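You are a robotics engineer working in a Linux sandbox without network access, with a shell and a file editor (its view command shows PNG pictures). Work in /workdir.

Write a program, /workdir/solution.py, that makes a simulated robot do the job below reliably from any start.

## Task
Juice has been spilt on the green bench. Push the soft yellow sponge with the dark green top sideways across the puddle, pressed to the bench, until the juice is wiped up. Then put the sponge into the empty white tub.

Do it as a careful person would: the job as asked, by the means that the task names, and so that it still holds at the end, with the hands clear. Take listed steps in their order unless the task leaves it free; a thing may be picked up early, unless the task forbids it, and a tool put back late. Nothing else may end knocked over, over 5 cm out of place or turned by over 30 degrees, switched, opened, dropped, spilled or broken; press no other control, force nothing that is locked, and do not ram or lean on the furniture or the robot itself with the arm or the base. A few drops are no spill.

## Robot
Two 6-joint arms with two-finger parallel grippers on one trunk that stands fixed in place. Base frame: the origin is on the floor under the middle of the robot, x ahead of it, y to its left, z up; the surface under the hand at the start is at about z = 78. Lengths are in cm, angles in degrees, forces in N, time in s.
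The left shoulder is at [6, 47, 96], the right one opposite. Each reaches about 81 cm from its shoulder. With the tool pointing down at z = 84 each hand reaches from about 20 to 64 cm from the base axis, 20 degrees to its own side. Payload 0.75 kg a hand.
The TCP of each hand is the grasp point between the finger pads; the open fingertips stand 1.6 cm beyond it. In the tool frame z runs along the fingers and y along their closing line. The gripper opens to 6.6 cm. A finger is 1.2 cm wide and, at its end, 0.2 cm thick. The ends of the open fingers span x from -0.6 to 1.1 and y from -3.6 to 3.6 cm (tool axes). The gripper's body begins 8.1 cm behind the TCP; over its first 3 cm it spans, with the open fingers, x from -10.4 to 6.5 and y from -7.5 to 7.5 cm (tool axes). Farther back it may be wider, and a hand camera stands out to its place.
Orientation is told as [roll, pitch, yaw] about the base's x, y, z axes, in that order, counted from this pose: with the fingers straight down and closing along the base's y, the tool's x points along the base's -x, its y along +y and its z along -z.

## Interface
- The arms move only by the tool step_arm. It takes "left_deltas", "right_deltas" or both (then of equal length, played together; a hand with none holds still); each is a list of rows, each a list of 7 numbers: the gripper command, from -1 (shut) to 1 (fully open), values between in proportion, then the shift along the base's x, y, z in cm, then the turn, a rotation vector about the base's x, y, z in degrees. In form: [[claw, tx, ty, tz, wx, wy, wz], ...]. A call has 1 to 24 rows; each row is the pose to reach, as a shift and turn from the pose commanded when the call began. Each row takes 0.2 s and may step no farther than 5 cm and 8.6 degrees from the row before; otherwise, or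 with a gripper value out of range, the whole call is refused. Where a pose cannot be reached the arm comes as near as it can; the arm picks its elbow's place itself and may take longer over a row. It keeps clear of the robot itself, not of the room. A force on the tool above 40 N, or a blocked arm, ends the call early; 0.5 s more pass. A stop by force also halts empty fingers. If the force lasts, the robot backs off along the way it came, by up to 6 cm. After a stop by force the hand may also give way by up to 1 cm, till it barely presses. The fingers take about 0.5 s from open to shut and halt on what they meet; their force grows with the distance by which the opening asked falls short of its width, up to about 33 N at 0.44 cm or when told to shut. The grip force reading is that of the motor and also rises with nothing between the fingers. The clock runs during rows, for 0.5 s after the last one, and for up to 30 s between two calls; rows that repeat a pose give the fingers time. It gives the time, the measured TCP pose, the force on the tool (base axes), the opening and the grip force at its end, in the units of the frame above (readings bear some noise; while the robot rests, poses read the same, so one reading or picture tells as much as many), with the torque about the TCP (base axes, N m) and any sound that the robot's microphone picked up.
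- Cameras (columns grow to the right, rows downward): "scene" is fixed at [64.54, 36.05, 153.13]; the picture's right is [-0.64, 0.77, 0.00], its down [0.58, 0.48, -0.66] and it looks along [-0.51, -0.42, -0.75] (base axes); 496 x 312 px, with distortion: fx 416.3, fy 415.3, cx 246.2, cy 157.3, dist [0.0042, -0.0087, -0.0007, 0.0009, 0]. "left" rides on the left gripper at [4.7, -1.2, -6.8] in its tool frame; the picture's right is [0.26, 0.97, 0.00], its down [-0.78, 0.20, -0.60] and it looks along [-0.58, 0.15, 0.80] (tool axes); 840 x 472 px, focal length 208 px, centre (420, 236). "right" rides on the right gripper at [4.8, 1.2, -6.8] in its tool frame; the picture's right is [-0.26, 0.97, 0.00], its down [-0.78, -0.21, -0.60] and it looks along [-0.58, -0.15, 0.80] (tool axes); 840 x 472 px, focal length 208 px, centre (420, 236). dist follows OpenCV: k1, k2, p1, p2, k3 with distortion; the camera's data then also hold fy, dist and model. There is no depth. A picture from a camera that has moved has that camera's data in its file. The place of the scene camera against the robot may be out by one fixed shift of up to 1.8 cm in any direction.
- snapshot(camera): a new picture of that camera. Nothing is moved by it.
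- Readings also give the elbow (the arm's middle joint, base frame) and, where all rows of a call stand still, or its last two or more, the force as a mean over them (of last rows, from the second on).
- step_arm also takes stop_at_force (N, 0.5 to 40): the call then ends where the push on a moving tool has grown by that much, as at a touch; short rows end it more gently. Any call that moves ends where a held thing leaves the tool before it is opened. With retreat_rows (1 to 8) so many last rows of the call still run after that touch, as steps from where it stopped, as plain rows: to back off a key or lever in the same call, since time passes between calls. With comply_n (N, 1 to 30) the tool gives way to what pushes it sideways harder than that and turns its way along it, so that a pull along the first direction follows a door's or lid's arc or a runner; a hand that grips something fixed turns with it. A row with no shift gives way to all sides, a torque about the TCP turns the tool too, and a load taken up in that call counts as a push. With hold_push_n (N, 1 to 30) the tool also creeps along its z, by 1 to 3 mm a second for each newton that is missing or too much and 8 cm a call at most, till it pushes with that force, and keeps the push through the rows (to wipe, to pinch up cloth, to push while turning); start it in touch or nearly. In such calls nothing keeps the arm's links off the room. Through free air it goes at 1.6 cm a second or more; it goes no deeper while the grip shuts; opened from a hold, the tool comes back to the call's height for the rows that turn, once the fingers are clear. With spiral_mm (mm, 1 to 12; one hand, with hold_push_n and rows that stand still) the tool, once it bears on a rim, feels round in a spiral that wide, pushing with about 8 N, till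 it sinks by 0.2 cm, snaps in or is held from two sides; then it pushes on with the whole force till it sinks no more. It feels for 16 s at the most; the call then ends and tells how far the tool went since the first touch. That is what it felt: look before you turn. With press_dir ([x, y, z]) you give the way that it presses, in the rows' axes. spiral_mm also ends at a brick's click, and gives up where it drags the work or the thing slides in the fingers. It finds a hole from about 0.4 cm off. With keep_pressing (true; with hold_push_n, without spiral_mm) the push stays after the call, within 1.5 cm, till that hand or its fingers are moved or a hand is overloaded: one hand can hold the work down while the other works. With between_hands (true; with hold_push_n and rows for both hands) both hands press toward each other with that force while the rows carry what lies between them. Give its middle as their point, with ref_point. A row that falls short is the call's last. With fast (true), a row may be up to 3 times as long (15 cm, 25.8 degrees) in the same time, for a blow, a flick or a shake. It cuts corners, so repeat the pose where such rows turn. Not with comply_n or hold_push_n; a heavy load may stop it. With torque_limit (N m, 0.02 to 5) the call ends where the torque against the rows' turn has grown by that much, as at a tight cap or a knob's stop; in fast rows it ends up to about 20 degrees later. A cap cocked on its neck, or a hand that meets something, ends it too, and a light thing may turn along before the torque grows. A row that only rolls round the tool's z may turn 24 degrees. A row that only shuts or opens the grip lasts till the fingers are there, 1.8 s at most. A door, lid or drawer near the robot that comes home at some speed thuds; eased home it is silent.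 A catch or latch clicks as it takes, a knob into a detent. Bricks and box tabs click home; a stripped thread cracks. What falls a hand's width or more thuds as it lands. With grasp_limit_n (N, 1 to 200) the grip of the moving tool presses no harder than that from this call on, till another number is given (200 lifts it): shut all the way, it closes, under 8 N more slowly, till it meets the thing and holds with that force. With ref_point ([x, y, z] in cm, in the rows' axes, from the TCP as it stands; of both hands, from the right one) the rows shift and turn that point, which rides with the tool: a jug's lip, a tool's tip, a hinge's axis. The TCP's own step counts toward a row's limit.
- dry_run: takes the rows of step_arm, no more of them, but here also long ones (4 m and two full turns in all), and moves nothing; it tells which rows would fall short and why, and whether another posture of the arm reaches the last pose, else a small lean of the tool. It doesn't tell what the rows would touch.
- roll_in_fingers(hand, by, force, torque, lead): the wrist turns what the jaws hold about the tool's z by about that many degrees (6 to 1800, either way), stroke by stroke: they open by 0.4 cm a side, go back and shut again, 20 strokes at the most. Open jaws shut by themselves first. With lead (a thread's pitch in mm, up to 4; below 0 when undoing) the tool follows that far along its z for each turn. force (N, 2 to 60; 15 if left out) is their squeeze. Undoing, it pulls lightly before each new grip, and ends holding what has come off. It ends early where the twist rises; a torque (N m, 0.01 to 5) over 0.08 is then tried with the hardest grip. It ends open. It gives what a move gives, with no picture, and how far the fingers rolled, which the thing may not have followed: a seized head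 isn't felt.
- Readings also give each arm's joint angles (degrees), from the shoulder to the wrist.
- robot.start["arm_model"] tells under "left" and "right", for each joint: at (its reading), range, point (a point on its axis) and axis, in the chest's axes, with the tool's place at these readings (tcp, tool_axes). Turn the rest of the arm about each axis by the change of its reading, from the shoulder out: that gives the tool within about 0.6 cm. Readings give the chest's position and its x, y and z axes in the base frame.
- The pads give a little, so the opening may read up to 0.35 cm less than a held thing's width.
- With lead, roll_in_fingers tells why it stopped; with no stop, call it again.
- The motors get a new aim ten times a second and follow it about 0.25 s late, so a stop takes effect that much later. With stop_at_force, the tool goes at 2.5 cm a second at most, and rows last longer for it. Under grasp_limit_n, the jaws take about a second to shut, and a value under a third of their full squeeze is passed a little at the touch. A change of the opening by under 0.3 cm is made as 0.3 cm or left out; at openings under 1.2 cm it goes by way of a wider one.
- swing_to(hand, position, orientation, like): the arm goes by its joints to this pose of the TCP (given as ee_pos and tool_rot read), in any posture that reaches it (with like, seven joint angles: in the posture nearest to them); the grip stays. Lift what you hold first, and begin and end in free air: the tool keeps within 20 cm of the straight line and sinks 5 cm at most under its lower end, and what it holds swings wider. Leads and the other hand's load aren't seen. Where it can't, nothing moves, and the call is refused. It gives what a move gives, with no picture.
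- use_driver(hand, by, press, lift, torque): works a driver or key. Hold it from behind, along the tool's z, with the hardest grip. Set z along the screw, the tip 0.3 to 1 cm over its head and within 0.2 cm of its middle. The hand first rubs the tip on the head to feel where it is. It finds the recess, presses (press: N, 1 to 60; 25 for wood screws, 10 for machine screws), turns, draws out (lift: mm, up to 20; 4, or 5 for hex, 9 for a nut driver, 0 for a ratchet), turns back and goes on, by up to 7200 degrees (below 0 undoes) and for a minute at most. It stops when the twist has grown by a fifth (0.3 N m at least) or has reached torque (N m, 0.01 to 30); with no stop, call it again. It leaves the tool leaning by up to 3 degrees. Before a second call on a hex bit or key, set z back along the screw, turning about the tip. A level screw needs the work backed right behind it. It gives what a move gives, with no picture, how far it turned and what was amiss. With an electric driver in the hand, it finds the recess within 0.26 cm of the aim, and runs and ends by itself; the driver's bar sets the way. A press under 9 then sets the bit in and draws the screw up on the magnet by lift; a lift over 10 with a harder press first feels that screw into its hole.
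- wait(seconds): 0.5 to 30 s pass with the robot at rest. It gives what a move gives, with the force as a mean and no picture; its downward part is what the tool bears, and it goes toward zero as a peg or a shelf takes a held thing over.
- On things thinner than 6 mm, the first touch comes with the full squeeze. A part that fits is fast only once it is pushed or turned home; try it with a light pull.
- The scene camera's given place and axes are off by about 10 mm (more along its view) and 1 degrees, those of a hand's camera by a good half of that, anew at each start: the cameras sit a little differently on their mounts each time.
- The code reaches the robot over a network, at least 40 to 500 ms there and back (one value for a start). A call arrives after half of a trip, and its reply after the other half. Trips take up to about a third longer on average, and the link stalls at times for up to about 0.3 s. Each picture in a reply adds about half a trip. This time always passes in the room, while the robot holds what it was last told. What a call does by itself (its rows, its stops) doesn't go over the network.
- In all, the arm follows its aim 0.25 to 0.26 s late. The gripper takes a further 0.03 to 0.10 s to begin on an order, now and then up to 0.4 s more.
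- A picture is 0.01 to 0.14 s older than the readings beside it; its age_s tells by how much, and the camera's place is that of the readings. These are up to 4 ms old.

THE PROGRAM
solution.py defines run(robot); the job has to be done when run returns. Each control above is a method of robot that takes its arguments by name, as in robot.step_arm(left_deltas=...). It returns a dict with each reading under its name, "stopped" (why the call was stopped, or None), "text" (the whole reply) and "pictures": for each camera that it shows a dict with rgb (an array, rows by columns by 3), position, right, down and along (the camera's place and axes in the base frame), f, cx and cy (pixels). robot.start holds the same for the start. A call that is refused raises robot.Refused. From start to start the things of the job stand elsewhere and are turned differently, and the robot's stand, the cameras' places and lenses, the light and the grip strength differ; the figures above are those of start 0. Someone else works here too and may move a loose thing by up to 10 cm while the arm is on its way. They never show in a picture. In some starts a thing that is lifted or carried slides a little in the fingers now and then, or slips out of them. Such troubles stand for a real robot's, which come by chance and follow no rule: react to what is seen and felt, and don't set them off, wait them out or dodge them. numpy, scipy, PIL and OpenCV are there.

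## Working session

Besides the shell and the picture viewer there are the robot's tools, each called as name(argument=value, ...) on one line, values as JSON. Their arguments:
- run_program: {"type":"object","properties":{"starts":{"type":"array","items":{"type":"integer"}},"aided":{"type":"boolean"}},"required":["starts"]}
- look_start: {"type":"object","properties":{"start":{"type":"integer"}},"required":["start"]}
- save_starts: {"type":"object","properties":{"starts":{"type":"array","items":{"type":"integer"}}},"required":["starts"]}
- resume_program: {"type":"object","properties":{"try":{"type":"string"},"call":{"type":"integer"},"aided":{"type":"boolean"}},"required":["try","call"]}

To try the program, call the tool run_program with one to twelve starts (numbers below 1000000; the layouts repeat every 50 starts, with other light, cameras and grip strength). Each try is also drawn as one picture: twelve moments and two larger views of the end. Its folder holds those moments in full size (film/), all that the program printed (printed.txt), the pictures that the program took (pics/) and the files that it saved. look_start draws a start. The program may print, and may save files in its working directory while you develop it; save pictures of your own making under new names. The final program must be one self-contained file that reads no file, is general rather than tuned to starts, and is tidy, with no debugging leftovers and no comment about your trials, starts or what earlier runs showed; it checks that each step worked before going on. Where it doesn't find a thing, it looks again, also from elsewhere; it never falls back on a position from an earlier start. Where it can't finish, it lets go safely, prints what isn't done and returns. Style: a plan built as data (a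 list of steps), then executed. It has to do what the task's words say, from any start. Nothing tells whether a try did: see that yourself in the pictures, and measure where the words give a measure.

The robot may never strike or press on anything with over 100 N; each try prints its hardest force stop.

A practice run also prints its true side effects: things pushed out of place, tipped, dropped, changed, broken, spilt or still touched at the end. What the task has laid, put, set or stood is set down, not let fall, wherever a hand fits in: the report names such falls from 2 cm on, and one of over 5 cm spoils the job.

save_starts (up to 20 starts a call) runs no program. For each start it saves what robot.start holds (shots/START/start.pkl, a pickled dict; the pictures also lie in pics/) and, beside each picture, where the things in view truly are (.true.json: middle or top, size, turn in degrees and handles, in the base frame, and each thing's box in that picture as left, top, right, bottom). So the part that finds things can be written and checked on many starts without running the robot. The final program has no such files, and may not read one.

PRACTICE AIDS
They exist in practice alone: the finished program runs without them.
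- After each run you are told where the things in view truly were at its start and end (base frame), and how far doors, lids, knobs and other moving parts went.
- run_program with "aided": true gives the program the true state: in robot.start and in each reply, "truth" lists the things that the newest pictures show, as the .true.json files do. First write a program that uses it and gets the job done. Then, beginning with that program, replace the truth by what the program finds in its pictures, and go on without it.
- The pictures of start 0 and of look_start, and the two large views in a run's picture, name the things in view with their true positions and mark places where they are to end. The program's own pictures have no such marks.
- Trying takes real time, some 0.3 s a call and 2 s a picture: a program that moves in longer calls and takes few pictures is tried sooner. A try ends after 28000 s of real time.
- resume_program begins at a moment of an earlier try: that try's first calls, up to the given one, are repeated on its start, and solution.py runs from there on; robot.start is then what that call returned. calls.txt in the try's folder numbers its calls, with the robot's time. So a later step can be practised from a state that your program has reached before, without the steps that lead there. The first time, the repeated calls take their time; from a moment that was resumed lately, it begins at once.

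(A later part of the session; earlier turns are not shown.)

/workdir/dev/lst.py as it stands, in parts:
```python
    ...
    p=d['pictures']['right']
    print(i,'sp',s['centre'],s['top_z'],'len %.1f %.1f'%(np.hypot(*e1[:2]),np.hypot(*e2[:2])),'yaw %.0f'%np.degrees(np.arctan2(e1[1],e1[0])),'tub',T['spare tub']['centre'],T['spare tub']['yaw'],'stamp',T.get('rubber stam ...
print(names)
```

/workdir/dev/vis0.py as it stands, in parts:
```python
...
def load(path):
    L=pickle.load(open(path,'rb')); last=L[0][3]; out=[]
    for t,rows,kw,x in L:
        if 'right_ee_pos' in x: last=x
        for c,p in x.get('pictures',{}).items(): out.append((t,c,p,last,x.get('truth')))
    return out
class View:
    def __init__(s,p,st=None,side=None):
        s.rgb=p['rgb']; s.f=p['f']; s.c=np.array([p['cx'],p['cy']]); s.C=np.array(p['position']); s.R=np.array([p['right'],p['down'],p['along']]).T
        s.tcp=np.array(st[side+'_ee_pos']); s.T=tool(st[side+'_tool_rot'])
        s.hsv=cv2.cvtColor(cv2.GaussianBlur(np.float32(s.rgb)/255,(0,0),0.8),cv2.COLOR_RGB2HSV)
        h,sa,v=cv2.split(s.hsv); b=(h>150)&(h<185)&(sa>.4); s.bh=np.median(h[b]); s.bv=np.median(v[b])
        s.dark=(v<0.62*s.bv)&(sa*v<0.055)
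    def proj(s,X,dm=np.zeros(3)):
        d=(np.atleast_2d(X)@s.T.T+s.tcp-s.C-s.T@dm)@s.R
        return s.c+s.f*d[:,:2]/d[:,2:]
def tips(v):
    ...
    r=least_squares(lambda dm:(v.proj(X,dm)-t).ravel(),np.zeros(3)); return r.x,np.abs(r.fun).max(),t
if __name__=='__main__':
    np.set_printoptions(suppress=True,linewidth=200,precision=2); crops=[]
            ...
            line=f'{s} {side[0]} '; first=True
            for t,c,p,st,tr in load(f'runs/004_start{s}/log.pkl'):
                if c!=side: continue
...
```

View /workdir/dev/m0.png

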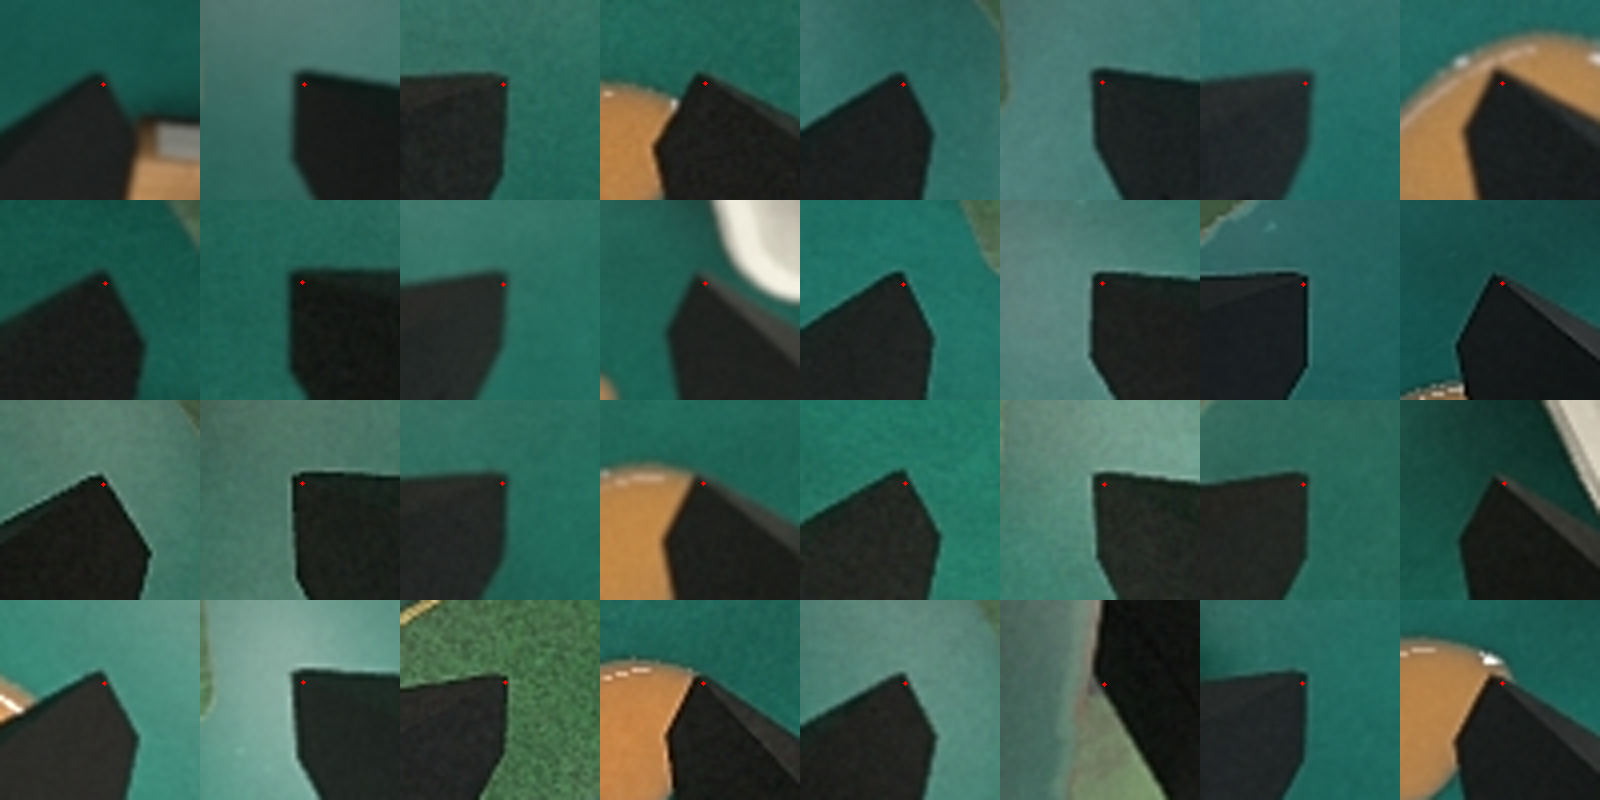

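```bash
cd /workdir; cat > dev/vis1.py <<'E'
import sys; sys.path.insert(0,'dev')
from vis0 import *
from scipy.ndimage import map_coordinates
def unit(v): return v/np.linalg.norm(v)
def edge_line(V,corner,along,out,span):
    s=np.arange(*span); off=np.arange(-6,6.1,.5)
    for _ in range(2):
        n=np.array([-along[1],along[0]]); n*=np.sign(n@out)
        P=corner+s[:,None,None]*along+off[None,:,None]*n
        g=np.diff(map_coordinates(V,[P[...,1],P[...,0]],order=1),axis=1).clip(0)
        g=(g-.6*g.max(1,keepdims=True)).clip(0)+1e-9
        e=(g*(off[1:]-.25)).sum(1)/g.sum(1)
        if span[1]>15:
            k,b=np.polyfit(s,e,1)
        else: k,b=0,np.median(e)
        corner=corner+b*n; along=unit(along+k*n)
    return n,n@corner
def tips2(v):
    V=v.hsv[...,2]; out=[]
    for sg,t in zip((-1,1),tips(v)):
        tip=np.array([.6,3.3*sg,1.6]); P=v.proj([tip,tip+[-1,0,0],tip+[.3,.65*sg,-1]])
        a=unit(P[1]-P[0]); b=unit(P[2]-P[0])
        n1,d1=edge_line(V,t,a,-b,(2,12)); n2,d2=edge_line(V,t,b,-a,(4,26))
        out.append(np.linalg.solve([n1,n2],[d1,d2]))
    return np.array(out)
def mount2(v):
    t=tips2(v); X=np.array([[.6,-3.3,1.6],[.6,3.3,1.6]])
    r=least_squares(lambda dm:(v.proj(X,dm)-t).ravel(),np.zeros(3)); return r.x,np.abs(r.fun).max(),t
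def sdf(P,L,W,r):
    q=np.abs(P)-[L/2-r,W/2-r]; return np.linalg.norm(q.clip(0),axis=-1)+q.max(-1).clip(None,0)-r
def outline(v,mask,near):
    mask=cv2.morphologyEx(np.uint8(mask),cv2.MORPH_OPEN,np.ones((3,3),np.uint8))
    cs,_=cv2.findContours(mask,cv2.RETR_EXTERNAL,cv2.CHAIN_APPROX_NONE)
    c=max(cs,key=lambda c:cv2.pointPolygonTest(c,tuple(map(float,near)),True))[:,0]
    bad=cv2.dilate(np.uint8(v.dark),np.ones((9,9),np.uint8)); bad[:2]=bad[-2:]=1; bad[:,:2]=bad[:,-2:]=1
    return c[bad[c[:,1],c[:,0]]==0].astype(float)
def resid(v,dm,px,xy,yaw,layers,d,dp):
    E=Ro.from_rotvec(np.radians(d)).as_matrix(); C=v.tcp+dp+E@(v.C+v.T@dm-v.tcp)
    r=np.c_[(px-v.c)/v.f,np.ones(len(px))]@(E@v.R).T; c,s=np.cos(np.radians(yaw)),np.sin(np.radians(yaw)); o=[]
    for z,L,W,rad in layers:
        t=(z-C[2])/r[:,2]; P=(C+t[:,None]*r)[:,:2]-xy
        o.append(sdf(P@np.array([[c,-s],[s,c]]),L,W,rad)*v.f/np.abs(t))
    return np.min(o,0)+.5
if __name__=='__main__':
    np.set_printoptions(suppress=True,linewidth=200,precision=2); data=[]
    for s in (1,2,5,7,9,12,13,18):
        A=load(f'runs/004_start{s}/log.pkl'); T={}
        for side in ('right','left'):
            ms=[mount2(View(p,st,c)) for t,c,p,st,tr in A if c==side]; good=np.array([m[0] for m in ms if m[1]<2]); dm=np.median(good,0)
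            print(s,side,dm,'spread',np.ptp(good,axis=0),len(good),len(ms))
            for t,c,p,st,tr in A:
                T.update({k['name']:k for k in tr or []})
                if c!=side or t not in('hi','lo','tubhi','tublo'): continue
                v=View(p,st,c); h,sa,val=cv2.split(v.hsv)
                if side=='right':
                    o=T['sponge']; cc=np.array(o['corners'])[:,:2]; e=max([cc[1]-cc[0]+cc[2]-cc[3],cc[2]-cc[1]+cc[3]-cc[0]],key=np.linalg.norm); yaw=np.degrees(np.arctan2(e[1],e[0]))
                    mask=(h>v.bh-58)&(h<v.bh-19)&(sa>.2)&~v.dark; lay=[(81.2,9,6,.7)]
                else:
                    o=T['spare tub']; yaw=o['yaw']; mask=(sa<.22)&(val>1.15*v.bv); lay=[(83.5,16.4,12.4,2.2)]
                near=v.proj((np.r_[o['centre'][:2],lay[0][0]]-v.tcp)@v.T,dm)[0]; px=outline(v,mask,near)
                r=least_squares(lambda x:resid(v,dm,px,np.array(o['centre'][:2]),yaw,lay,x[:3],x[3:]),np.zeros(6),loss='soft_l1')
                r=least_squares(lambda x:resid(v,dm,px,np.array(o['centre'][:2]),yaw,lay,x[:3],x[3:]),r.x,loss='cauchy')
                print('    ',t.ljust(6),'d base',r.x[:3].round(1),'d tool',(r.x[:3]@v.T).round(1),'dp',r.x[3:],'med %.2f'%np.median(np.abs(r.fun)),len(px),'yaw',st[side+'_tool_rot'][2])
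                data.append((s,t,v,dm,px,o['centre'],yaw,r.x))
    pickle.dump(data,open('dev/fits.pkl','wb'))
E
python3 dev/vis1.py
```

```text
1 right [-0.2  -0.31  0.84] spread [0.03 0.04 0.08] 4 5
     hi     d base [ 4.6 -0.9 -1.3] d tool [-2.5 -3.5  2.2] dp [-0.34 -0.65 -0.94] med 0.29 438 yaw 38.1
     lo     d base [ 3.2  0.4 -2.1] d tool [-1.9 -1.7  2.8] dp [ 0.19 -0.54 -0.35] med 0.29 532 yaw 38.1
1 left [-1.05 -0.17  0.7 ] spread [0.06 0.14 0.23] 3 4
     tubhi  d base [-3.3 -0.3  0.1] d tool [-1.2 -3.1  0.1] dp [ 0.05 -0.41  0.07] med 0.38 469 yaw -105.6
     tublo  d base [-12.9   6.1  -5.4] d tool [  2.4 -14.    5.6] dp [1.56 3.44 0.7 ] med 2.64 696 yaw -106.1
2 right [ 0.2  -0.13 -0.7 ] spread [0.1  0.12 0.21] 5 5
     hi     d base [ 2.7  3.5 -2.4] d tool [-1.1 -4.   2.9] dp [ 0.34 -0.3  -0.99] med 0.24 386 yaw 115.0
     lo     d base [ 1.8  2.5 -2.5] d tool [-0.6 -2.8  2.8] dp [ 0.12  0.03 -0.45] med 0.31 366 yaw 115.2
2 left [-0.2  -0.25 -0.96] spread [0.17 0.14 0.14] 4 4
     tubhi  d base [-0.5  0.1 -2.1] d tool [0.5 0.2 2.1] dp [-0.73  0.25 -0.11] med 0.38 418 yaw 7.5
     tublo  d base [ 5.6 -9.4  2.7] d tool [ -4.3 -10.1  -2.6] dp [-1.53 -0.98 -1.49] med 4.71 989 yaw 7.9
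5 right [-0.9  -0.45  0.61] spread [1.01 0.72 2.15] 5 5
     hi     d base [-0.  -4.  -0.4] d tool [ 0.7 -3.9  0.2] dp [ 0.39  0.31 -1.11] med 0.27 351 yaw 8.8
     lo     d base [ 0.9 -3.8  0.2] d tool [-0.4 -3.9 -0.2] dp [ 0.08  0.55 -0.5 ] med 0.35 532 yaw 8.2
5 left [ 0.4  -0.02 -1.03] spread [0.05 0.04 0.05] 2 4
     tubhi  d base [-4.1  2.6  1.1] d tool [ 2.1 -4.4 -0.9] dp [-0.22  0.21  0.21] med 0.39 503 yaw -95.8
     tublo  d base [-3.6  1.7  2.3] d tool [ 1.3 -3.8 -2.2] dp [-0.35  0.1   0.4 ] med 0.39 580 yaw -95.8
7 right [-0.15 -0.82 -0.22] spread [0.22 0.13 0.13] 4 5
     hi     d base [-1.3 -4.8  4.8] d tool [ 2.3 -2.7 -6. ] dp [-0.37 -0.14 -1.29] med 0.27 445 yaw 40.4
     lo     d base [-1.8 -3.1  5.5] d tool [ 1.3 -1.2 -6.3] dp [-0.08  0.24 -0.76] med 0.32 570 yaw 40.1
7 left [-0.57  0.59  0.14] spread [0.08 0.1  0.08] 3 4
     tubhi  d base [ 0.1 -0.6  0.4] d tool [-0.5  0.3 -0.4] dp [0.36 0.1  0.13] med 0.38 552 yaw -111.6
     tublo  d base [-7.4  3.7 -3.1] d tool [ 0.8 -8.2  3.3] dp [1.41 2.77 0.37] med 3.47 798 yaw -111.7
9 right [-1.06  0.1   1.2 ] spread [0.08 0.04 0.09] 4 5
     hi     d base [0.5 0.3 2.7] d tool [-1.1 -0.4 -2.5] dp [ 0.27 -0.56 -1.53] med 0.40 437 yaw 102.2
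     lo     d base [-1.3 -0.1  3.4] d tool [-1.4  1.4 -3.1] dp [-0.07  0.05 -0.99] med 0.63 629 yaw 103.0
9 left [-0.32  0.18 -0.44] spread [0.15 0.03 0.07] 4 4
     tubhi  d base [-3.3 -1.9  0.3] d tool [-0.5 -3.7 -0.2] dp [-0.53 -0.34 -0.1 ] med 0.38 403 yaw -68.6
     tublo  d base [-5.6 -1.2 -1.3] d tool [ 0.9 -5.7  1.4] dp [-0.53  0.22  0.09] med 0.54 413 yaw -69.0
12 right [-0.29  0.21  0.09] spread [0.16 0.06 0.2 ] 4 5
     hi     d base [-1.5 -5.9  6.7] d tool [ 2.2 -3.9 -7.9] dp [-0.29 -0.22 -1.13] med 0.31 403 yaw 35.3
     lo     d base [-2.4 -4.2  7.2] d tool [ 1.5 -2.  -8.3] dp [-0.05  0.19 -0.57] med 0.37 575 yaw 35.0
12 left [-0.16  0.19  0.  ] spread [0.11 0.13 0.21] 3 4
     tubhi  d base [ 4.6  0.1 -1.4] d tool [-4.6 -0.1  1.5] dp [-0.46  0.4  -0.97] med 0.34 516 yaw 3.5
     tublo  d base [ 3.4 -1.5 -2.7] d tool [-3.3 -1.8  2.6] dp [-0.67  1.08  0.28] med 0.44 599 yaw 3.6
13 right [-0.48  0.11 -0.3 ] spread [0.09 0.05 0.07] 5 5
     hi     d base [ 5.   1.8 -2.8] d tool [-1.3 -5.   3.2] dp [ 0.21 -0.37 -1.  ] med 0.36 402 yaw 84.2
     lo     d base [ 3.3  1.4 -3.2] d tool [-0.5 -3.2  3.6] dp [ 0.16  0.09 -0.5 ] med 0.36 526 yaw 84.9
13 left [ 0.54  0.48 -0.56] spread [0.09 0.06 0.08] 4 4
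     tubhi  d base [ 1.8 -0.9 -2.4] d tool [-1.5  1.4  2.4] dp [ 0.12  0.48 -0.06] med 0.39 485 yaw -68.7
     tublo  d base [ 1.7 -0.6 -3.2] d tool [-1.2  1.4  3.2] dp [0.08 0.43 0.09] med 0.41 682 yaw -68.9
18 right [-0.    0.19 -0.67] spread [0.17 0.02 0.04] 2 5
     hi     d base [ 0.2 -1.2 -0. ] d tool [ 1.1 -0.1 -0.4] dp [ 0.12 -0.41 -1.6 ] med 0.30 404 yaw 95.4
     lo     d base [-1.2 -1.1  0.7] d tool [ 0.7  1.3 -1. ] dp [-0.25  0.18 -1.03] med 0.39 529 yaw 95.7
18 left [-0.04  0.43  0.31] spread [0.12 0.12 0.18] 4 4
     tubhi  d base [ 0.6 -1.9 -0.2] d tool [-1.9  0.4  0.2] dp [ 0.06 -0.22 -0.1 ] med 0.37 538 yaw -85.0
     tublo  d base [-7.9 -0.9 -4.2] d tool [-0.2 -7.8  4.4] dp [-0.14  2.77  0.32] med 3.76 796 yaw -84.9
```

```bash
cd /workdir; cat > dev/dims.py <<'E'
import sys; sys.path.insert(0,'dev')
from vis1 import *
import vis0; sys.modules['__main__'].View=View
np.set_printoptions(suppress=True,linewidth=200,precision=2)
data=pickle.load(open('dev/fits.pkl','rb'))
for names,z,x0,use in ((('hi','lo'),81.2,[9,6,.7],(1,2,5,7,9,12,13,18)),(('tubhi','tublo'),83.5,[16.4,12.4,2.2],(5,9,13))):
    S=[[d for d in data if d[0]==s and d[1] in names] for s in use]
    def f(x):
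        o=[]
        for i,pair in enumerate(S):
            y=x[3+6*i:9+6*i]
            for s,t,v,dm,px,c,yaw,_ in pair: o.append(resid(v,dm,px[::3],np.array(c[:2]),yaw,[(z,*x[:3])],y[:3],y[3:]))
        return np.concatenate(o)
    r=least_squares(f,np.r_[x0,np.concatenate([p[0][7] for p in S])],loss='cauchy',max_nfev=40)
    print(r.x[:3],np.median(np.abs(r.fun))); print(r.x[3:].reshape(-1,6))
E
python3 dev/dims.py; cat > dev/pud.py <<'E'
import sys; sys.path.insert(0,'dev')
from vis1 import *
np.set_printoptions(suppress=True,linewidth=200,precision=1)
data=pickle.load(open('dev/fits.pkl','rb'))
for s,t,v,dm,px,c,yaw,x in data:
    if t!='tubhi': continue
    h,sa,val=cv2.split(v.hsv); m=np.uint8((h>18)&(h<45)&(sa>.35)&(val>v.bv))
    E=Ro.from_rotvec(np.radians(x[:3])).as_matrix(); C=v.tcp+x[3:]+E@(v.C+v.T@dm-v.tcp)
    for cn in cv2.findContours(m,0,1)[0]:
        if cv2.contourArea(cn)<100: continue
        r=np.c_[(cn[:,0]-v.c)/v.f,np.ones(len(cn))]@(E@v.R).T; P=(C+r*((78-C[2])/r[:,2])[:,None])[:,:2]
        rc=cv2.minAreaRect(np.float32(P))
        if abs(rc[0][1])<12 and rc[0][0]<56: print(s,np.array(rc[0]),np.array(rc[1]))
E
python3 dev/pud.py
```

```text
[9.46 6.55 0.84] 0.3346855620475542
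[[ 4.34  3.88 -1.48  0.18 -0.95  0.33]
 [ 0.24  1.99 -2.52  0.18 -0.3   0.34]
 [-3.53 -4.05  0.08 -0.32  1.06  0.05]
 [-4.67 -2.89  5.15 -0.45  0.26 -0.05]
 [-3.38 -2.49  2.89 -0.33 -0.13 -0.41]
 [-4.77 -4.2   6.85 -0.49  0.26  0.09]
 [ 1.36  1.41 -3.19  0.01 -0.13  0.27]
 [-4.19 -4.5   0.01 -0.65 -0.01 -0.33]]
[16.75 12.67  2.8 ] 0.2937970278594465
[[-4.03  2.29  1.78 -0.3   0.32  0.7 ]
 [-2.86 -1.84  0.23 -0.61 -0.4   0.35]
 [ 1.95 -1.36 -3.08 -0.1   0.5   0.33]]
1 [45.6 -2.8] [6.4 7.9]
2 [44.7  0.6] [2.8 7.7]
5 [45.5 -8.1] [5.5 8.4]
9 [45.9 -3.4] [7.  7.6]
12 [50.8 -8.1] [6.7 8.2]
13 [46.2 -3.1] [6.5 8.1]
18 [46.  -3.1] [6.5 7.9]
```

```bash
cd /workdir; cat > dev/dims2.py <<'E'
import sys; sys.path.insert(0,'dev')
from vis1 import *
np.set_printoptions(suppress=True,linewidth=200,precision=2)
A=[a for a in load('runs/002_start0/log.pkl') if a[1]=='right']+[a for a in load('runs/003_start0/log.pkl') if a[1]=='right'][1:2]
V=[View(p,st,c) for t,c,p,st,tr in A]; dm=np.median([mount2(v)[0] for v in V[:4]],0); print(dm)
PX=[]
for v in V[1:]:
    h,sa,val=cv2.split(v.hsv); mask=(h>v.bh-58)&(h<v.bh-19)&(sa>.2)&~v.dark
    px=outline(v,mask,v.proj((np.array([36.5,-14.4,81.2])-v.tcp)@v.T,dm)[0]); PX.append(px)
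    r=least_squares(lambda x:resid(v,dm,px,np.array([36.5,-14.4]),-77,[(81.2,x[6],x[7],x[8])],x[:3],np.r_[x[3:5],0]),np.r_[np.zeros(6),9,6,.7],loss='cauchy')
    print(v.tcp,r.x,np.median(np.abs(r.fun)))
a=cv2.resize(V[-1].rgb[40:330,250:540],None,fx=3,fy=3,interpolation=cv2.INTER_CUBIC); a=np.uint8(255*(a/255.)**.7)
p=[a for a in load('runs/004_start12/log.pkl') if a[0]=='lo'][0][2]['rgb']
b=cv2.resize(p[0:290,250:540],None,fx=3,fy=3,interpolation=cv2.INTER_CUBIC)
cv2.imwrite('dev/m0.png',np.hstack([a,b])[...,::-1])
E
python3 dev/dims2.py
```

```text
[-0.09  0.43 -0.69]
[ 36.49 -14.29  95.13] [ 0.68 -0.54 -1.14 -0.33  0.35  9.43  9.42  6.48  0.84] 0.27908843314236365
[ 36.45 -14.31  87.96] [ 0.71  0.16 -1.38 -0.11  0.28 -9.28  9.33  6.43  0.78] 0.2712894190926528
[ 36.52 -14.52  84.21] [ 0.44  0.27 -1.53 -0.1   0.25 40.46  9.39  6.42  0.83] 0.23825743480095846
[ 36.48 -14.69  80.39] [ 0.19 -0.37 -1.36 -0.16  0.24  3.46  9.41  6.38  0.82] 0.2394392481214143
```

View /workdir/dev/m0.png

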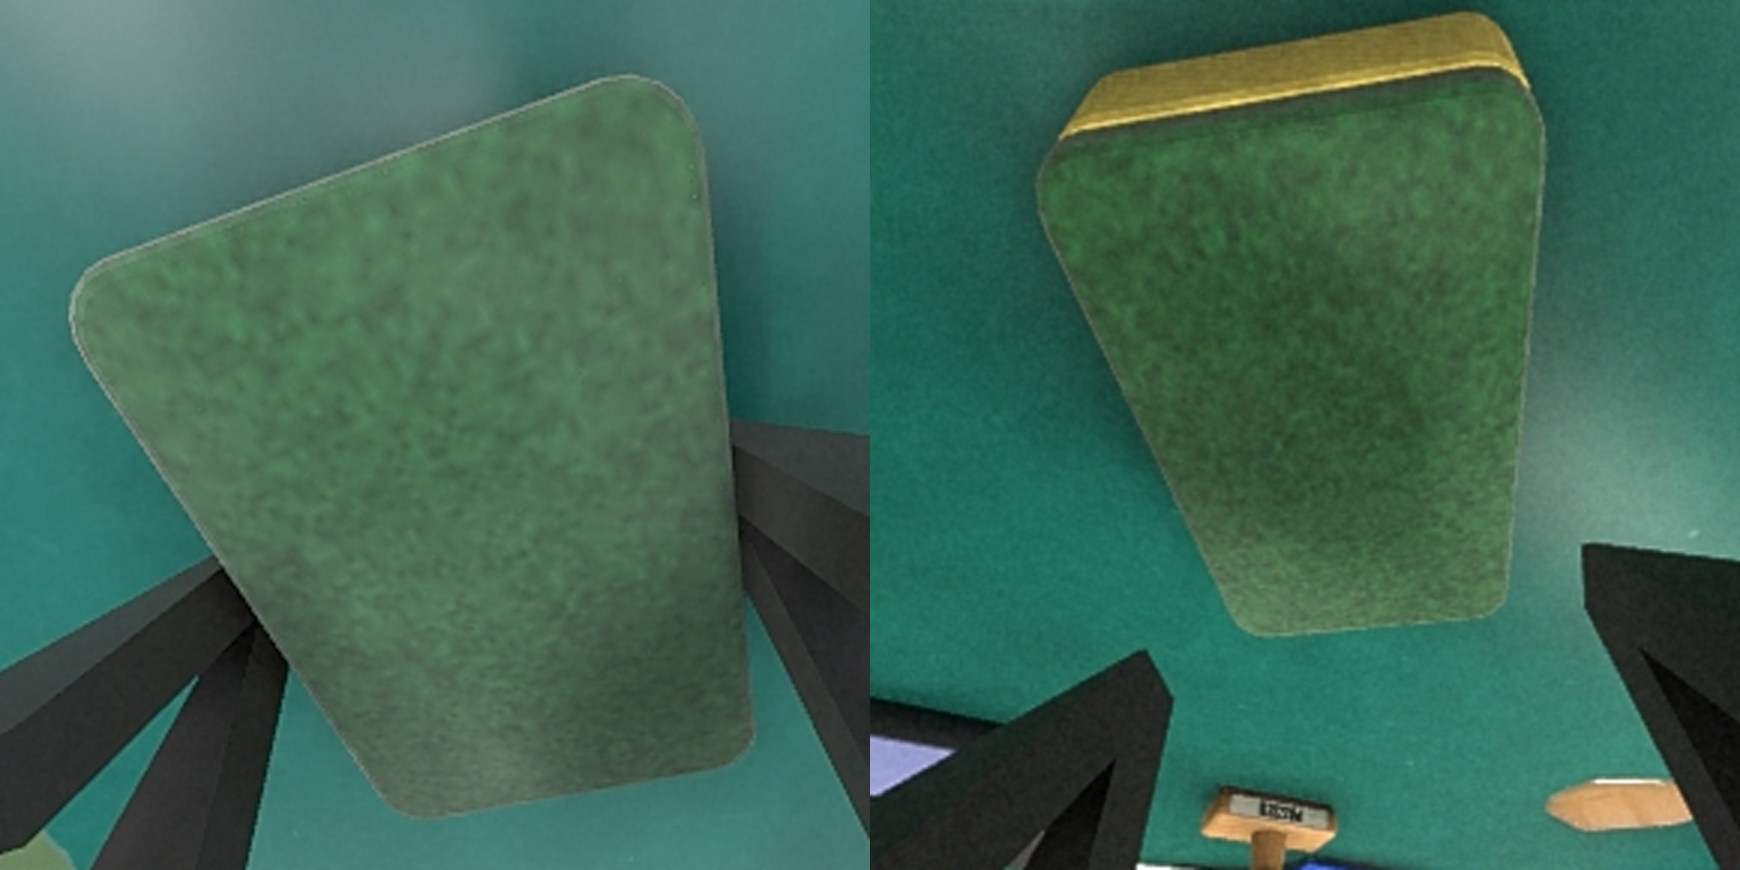

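```bash
cd /workdir; cat > dev/pud2.py <<'E'
import sys; sys.path.insert(0,'dev')
from vis1 import *
import json
np.set_printoptions(suppress=True,linewidth=200,precision=2)
def cands(p):
    hsv=cv2.cvtColor(cv2.GaussianBlur(np.float32(p['rgb'])/255,(0,0),0.8),cv2.COLOR_RGB2HSV); h,sa,v=cv2.split(hsv)
    b=(h>150)&(h<185)&(sa>.4); bv=np.median(v[b])
    m=np.uint8((h>15)&(h<44)&(sa>.25)&(v>.8*bv)); m=cv2.morphologyEx(m,cv2.MORPH_CLOSE,np.ones((5,5),np.uint8))
    R=np.array([p['right'],p['down'],p['along']]).T; C=p['position']
    for cn in cv2.findContours(m,0,1)[0]:
        if cv2.contourArea(cn)<60: continue
        r=np.c_[(cn[:,0]-[p['cx'],p['cy']])/p['f'],np.ones(len(cn))]@R.T
        if r[:,2].max()>-.2: continue
        P=np.float32((C+r*((78-C[2])/r[:,2])[:,None])[:,:2]); c=P.mean(0)
        if not(20<c[0]<70 and abs(c[1])<45): continue
        A=cv2.contourArea(P); 
        if A<8: continue
        f=np.zeros_like(m); cv2.drawContours(f,[cn],0,1,-1); f=cv2.erode(f,np.ones((3,3),np.uint8))>0
        k=f&(sa>.4); 
        if k.sum()<10: continue
        q=np.percentile(v[k],[10,50,90]); rc=cv2.minAreaRect(P)
        yield c,A,A/cv2.contourArea(cv2.convexHull(P)),(q[2]-q[0])/q[1],min(rc[1])/max(rc[1]),q[1]/bv
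rows=[]
for i in range(20):
    d=pickle.load(open(f'shots/{i}/start.pkl','rb'))
    for c,p in d['pictures'].items(): rows+=[(c,)+x for x in cands(p)]
for s in (1,2,5,7,9,12,13,18):
    for t,c,p,st,tr in load(f'runs/004_start{s}/log.pkl')[3:]: rows+=[('near',)+x for x in cands(p)]
for cam in('scene','right','left','near'):
  for name,sel in(('pud',lambda c:c[1]>-13 and c[0]<55),('other',lambda c:not(c[1]>-13 and c[0]<55))):
    X=np.array([r[2:] for r in rows if r[0]==cam and sel(r[1])])
    if len(X): print(cam,name,len(X),'area,solid,spread,aspect,bright:',*[np.percentile(X[:,k],[0,15,50,85,100]) for k in range(5)])
for t,c,p,st,tr in load('runs/004_start12/log.pkl'): print(t,[k['centre'] for k in tr if k['name']=='spare tub'],end='; ')
E
python3 dev/pud2.py
```

```text
scene pud 20 area,solid,spread,aspect,bright: [16.24 35.32 39.26 40.9  41.77] [0.94 0.96 0.97 0.98 0.98] [0.06 0.07 0.09 0.11 0.12] [0.29 0.72 0.81 0.84 0.98] [1.45 1.63 1.66 1.77 1.95]
scene other 15 area,solid,spread,aspect,bright: [14.61 22.06 24.3  29.8  34.85] [0.57 0.75 0.84 0.9  0.93] [0.44 0.46 0.52 0.67 0.73] [0.29 0.36 0.54 0.8  0.93] [1.11 1.37 1.49 1.57 1.6 ]
right pud 19 area,solid,spread,aspect,bright: [ 8.42 19.81 31.2  42.   47.03] [0.64 0.84 0.95 0.97 0.98] [0.07 0.09 0.11 0.13 0.14] [0.34 0.43 0.76 0.81 0.95] [1.53 1.59 1.63 1.72 1.75]
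right other 19 area,solid,spread,aspect,bright: [28.26 29.87 33.11 36.95 44.19] [0.7  0.76 0.8  0.82 0.85] [0.43 0.5  0.54 0.58 0.6 ] [0.53 0.64 0.74 0.78 0.82] [1.31 1.4  1.46 1.6  1.66]
left pud 12 area,solid,spread,aspect,bright: [ 9.68 14.33 22.59 35.57 40.95] [0.83 0.93 0.96 0.97 0.98] [0.09 0.1  0.12 0.13 0.14] [0.26 0.29 0.49 0.82 0.96] [1.54 1.55 1.58 1.66 1.72]
left other 5 area,solid,spread,aspect,bright: [11.67 13.22 35.22 37.69 39.5 ] [0.74 0.74 0.77 0.84 0.9 ] [0.34 0.37 0.47 0.58 0.63] [0.29 0.3  0.35 0.4  0.43] [1.32 1.34 1.4  1.44 1.47]
near pud 50 area,solid,spread,aspect,bright: [ 8.98 23.41 36.51 43.58 52.09] [0.58 0.94 0.97 0.98 0.99] [0.08 0.09 0.11 0.14 0.62] [0.28 0.48 0.78 0.88 0.97] [1.55 1.65 1.74 1.83 1.93]
near other 50 area,solid,spread,aspect,bright: [ 18.45  34.16  51.13  72.3  143.21] [0.51 0.6  0.68 0.74 0.96] [0.44 0.51 0.58 0.66 0.83] [0.09 0.2  0.33 0.59 0.84] [1.16 1.46 1.55 1.66 1.71]
start [[44.6, 6.6, 80.7]]; start [[44.6, 6.6, 80.7]]; start [[44.6, 6.6, 80.7]]; over [[44.6, 6.6, 80.7]]; hi [[44.6, 6.6, 80.7]]; lo [[44.6, 6.6, 80.7]]; hi2 [[44.6, 6.6, 80.7]]; tubhi [[44.6, 6.6, 80.7]]; tublo [[43.9, 7.8, 80.7]]; relay [[42.2, 11.1, 80.7]]; 
```

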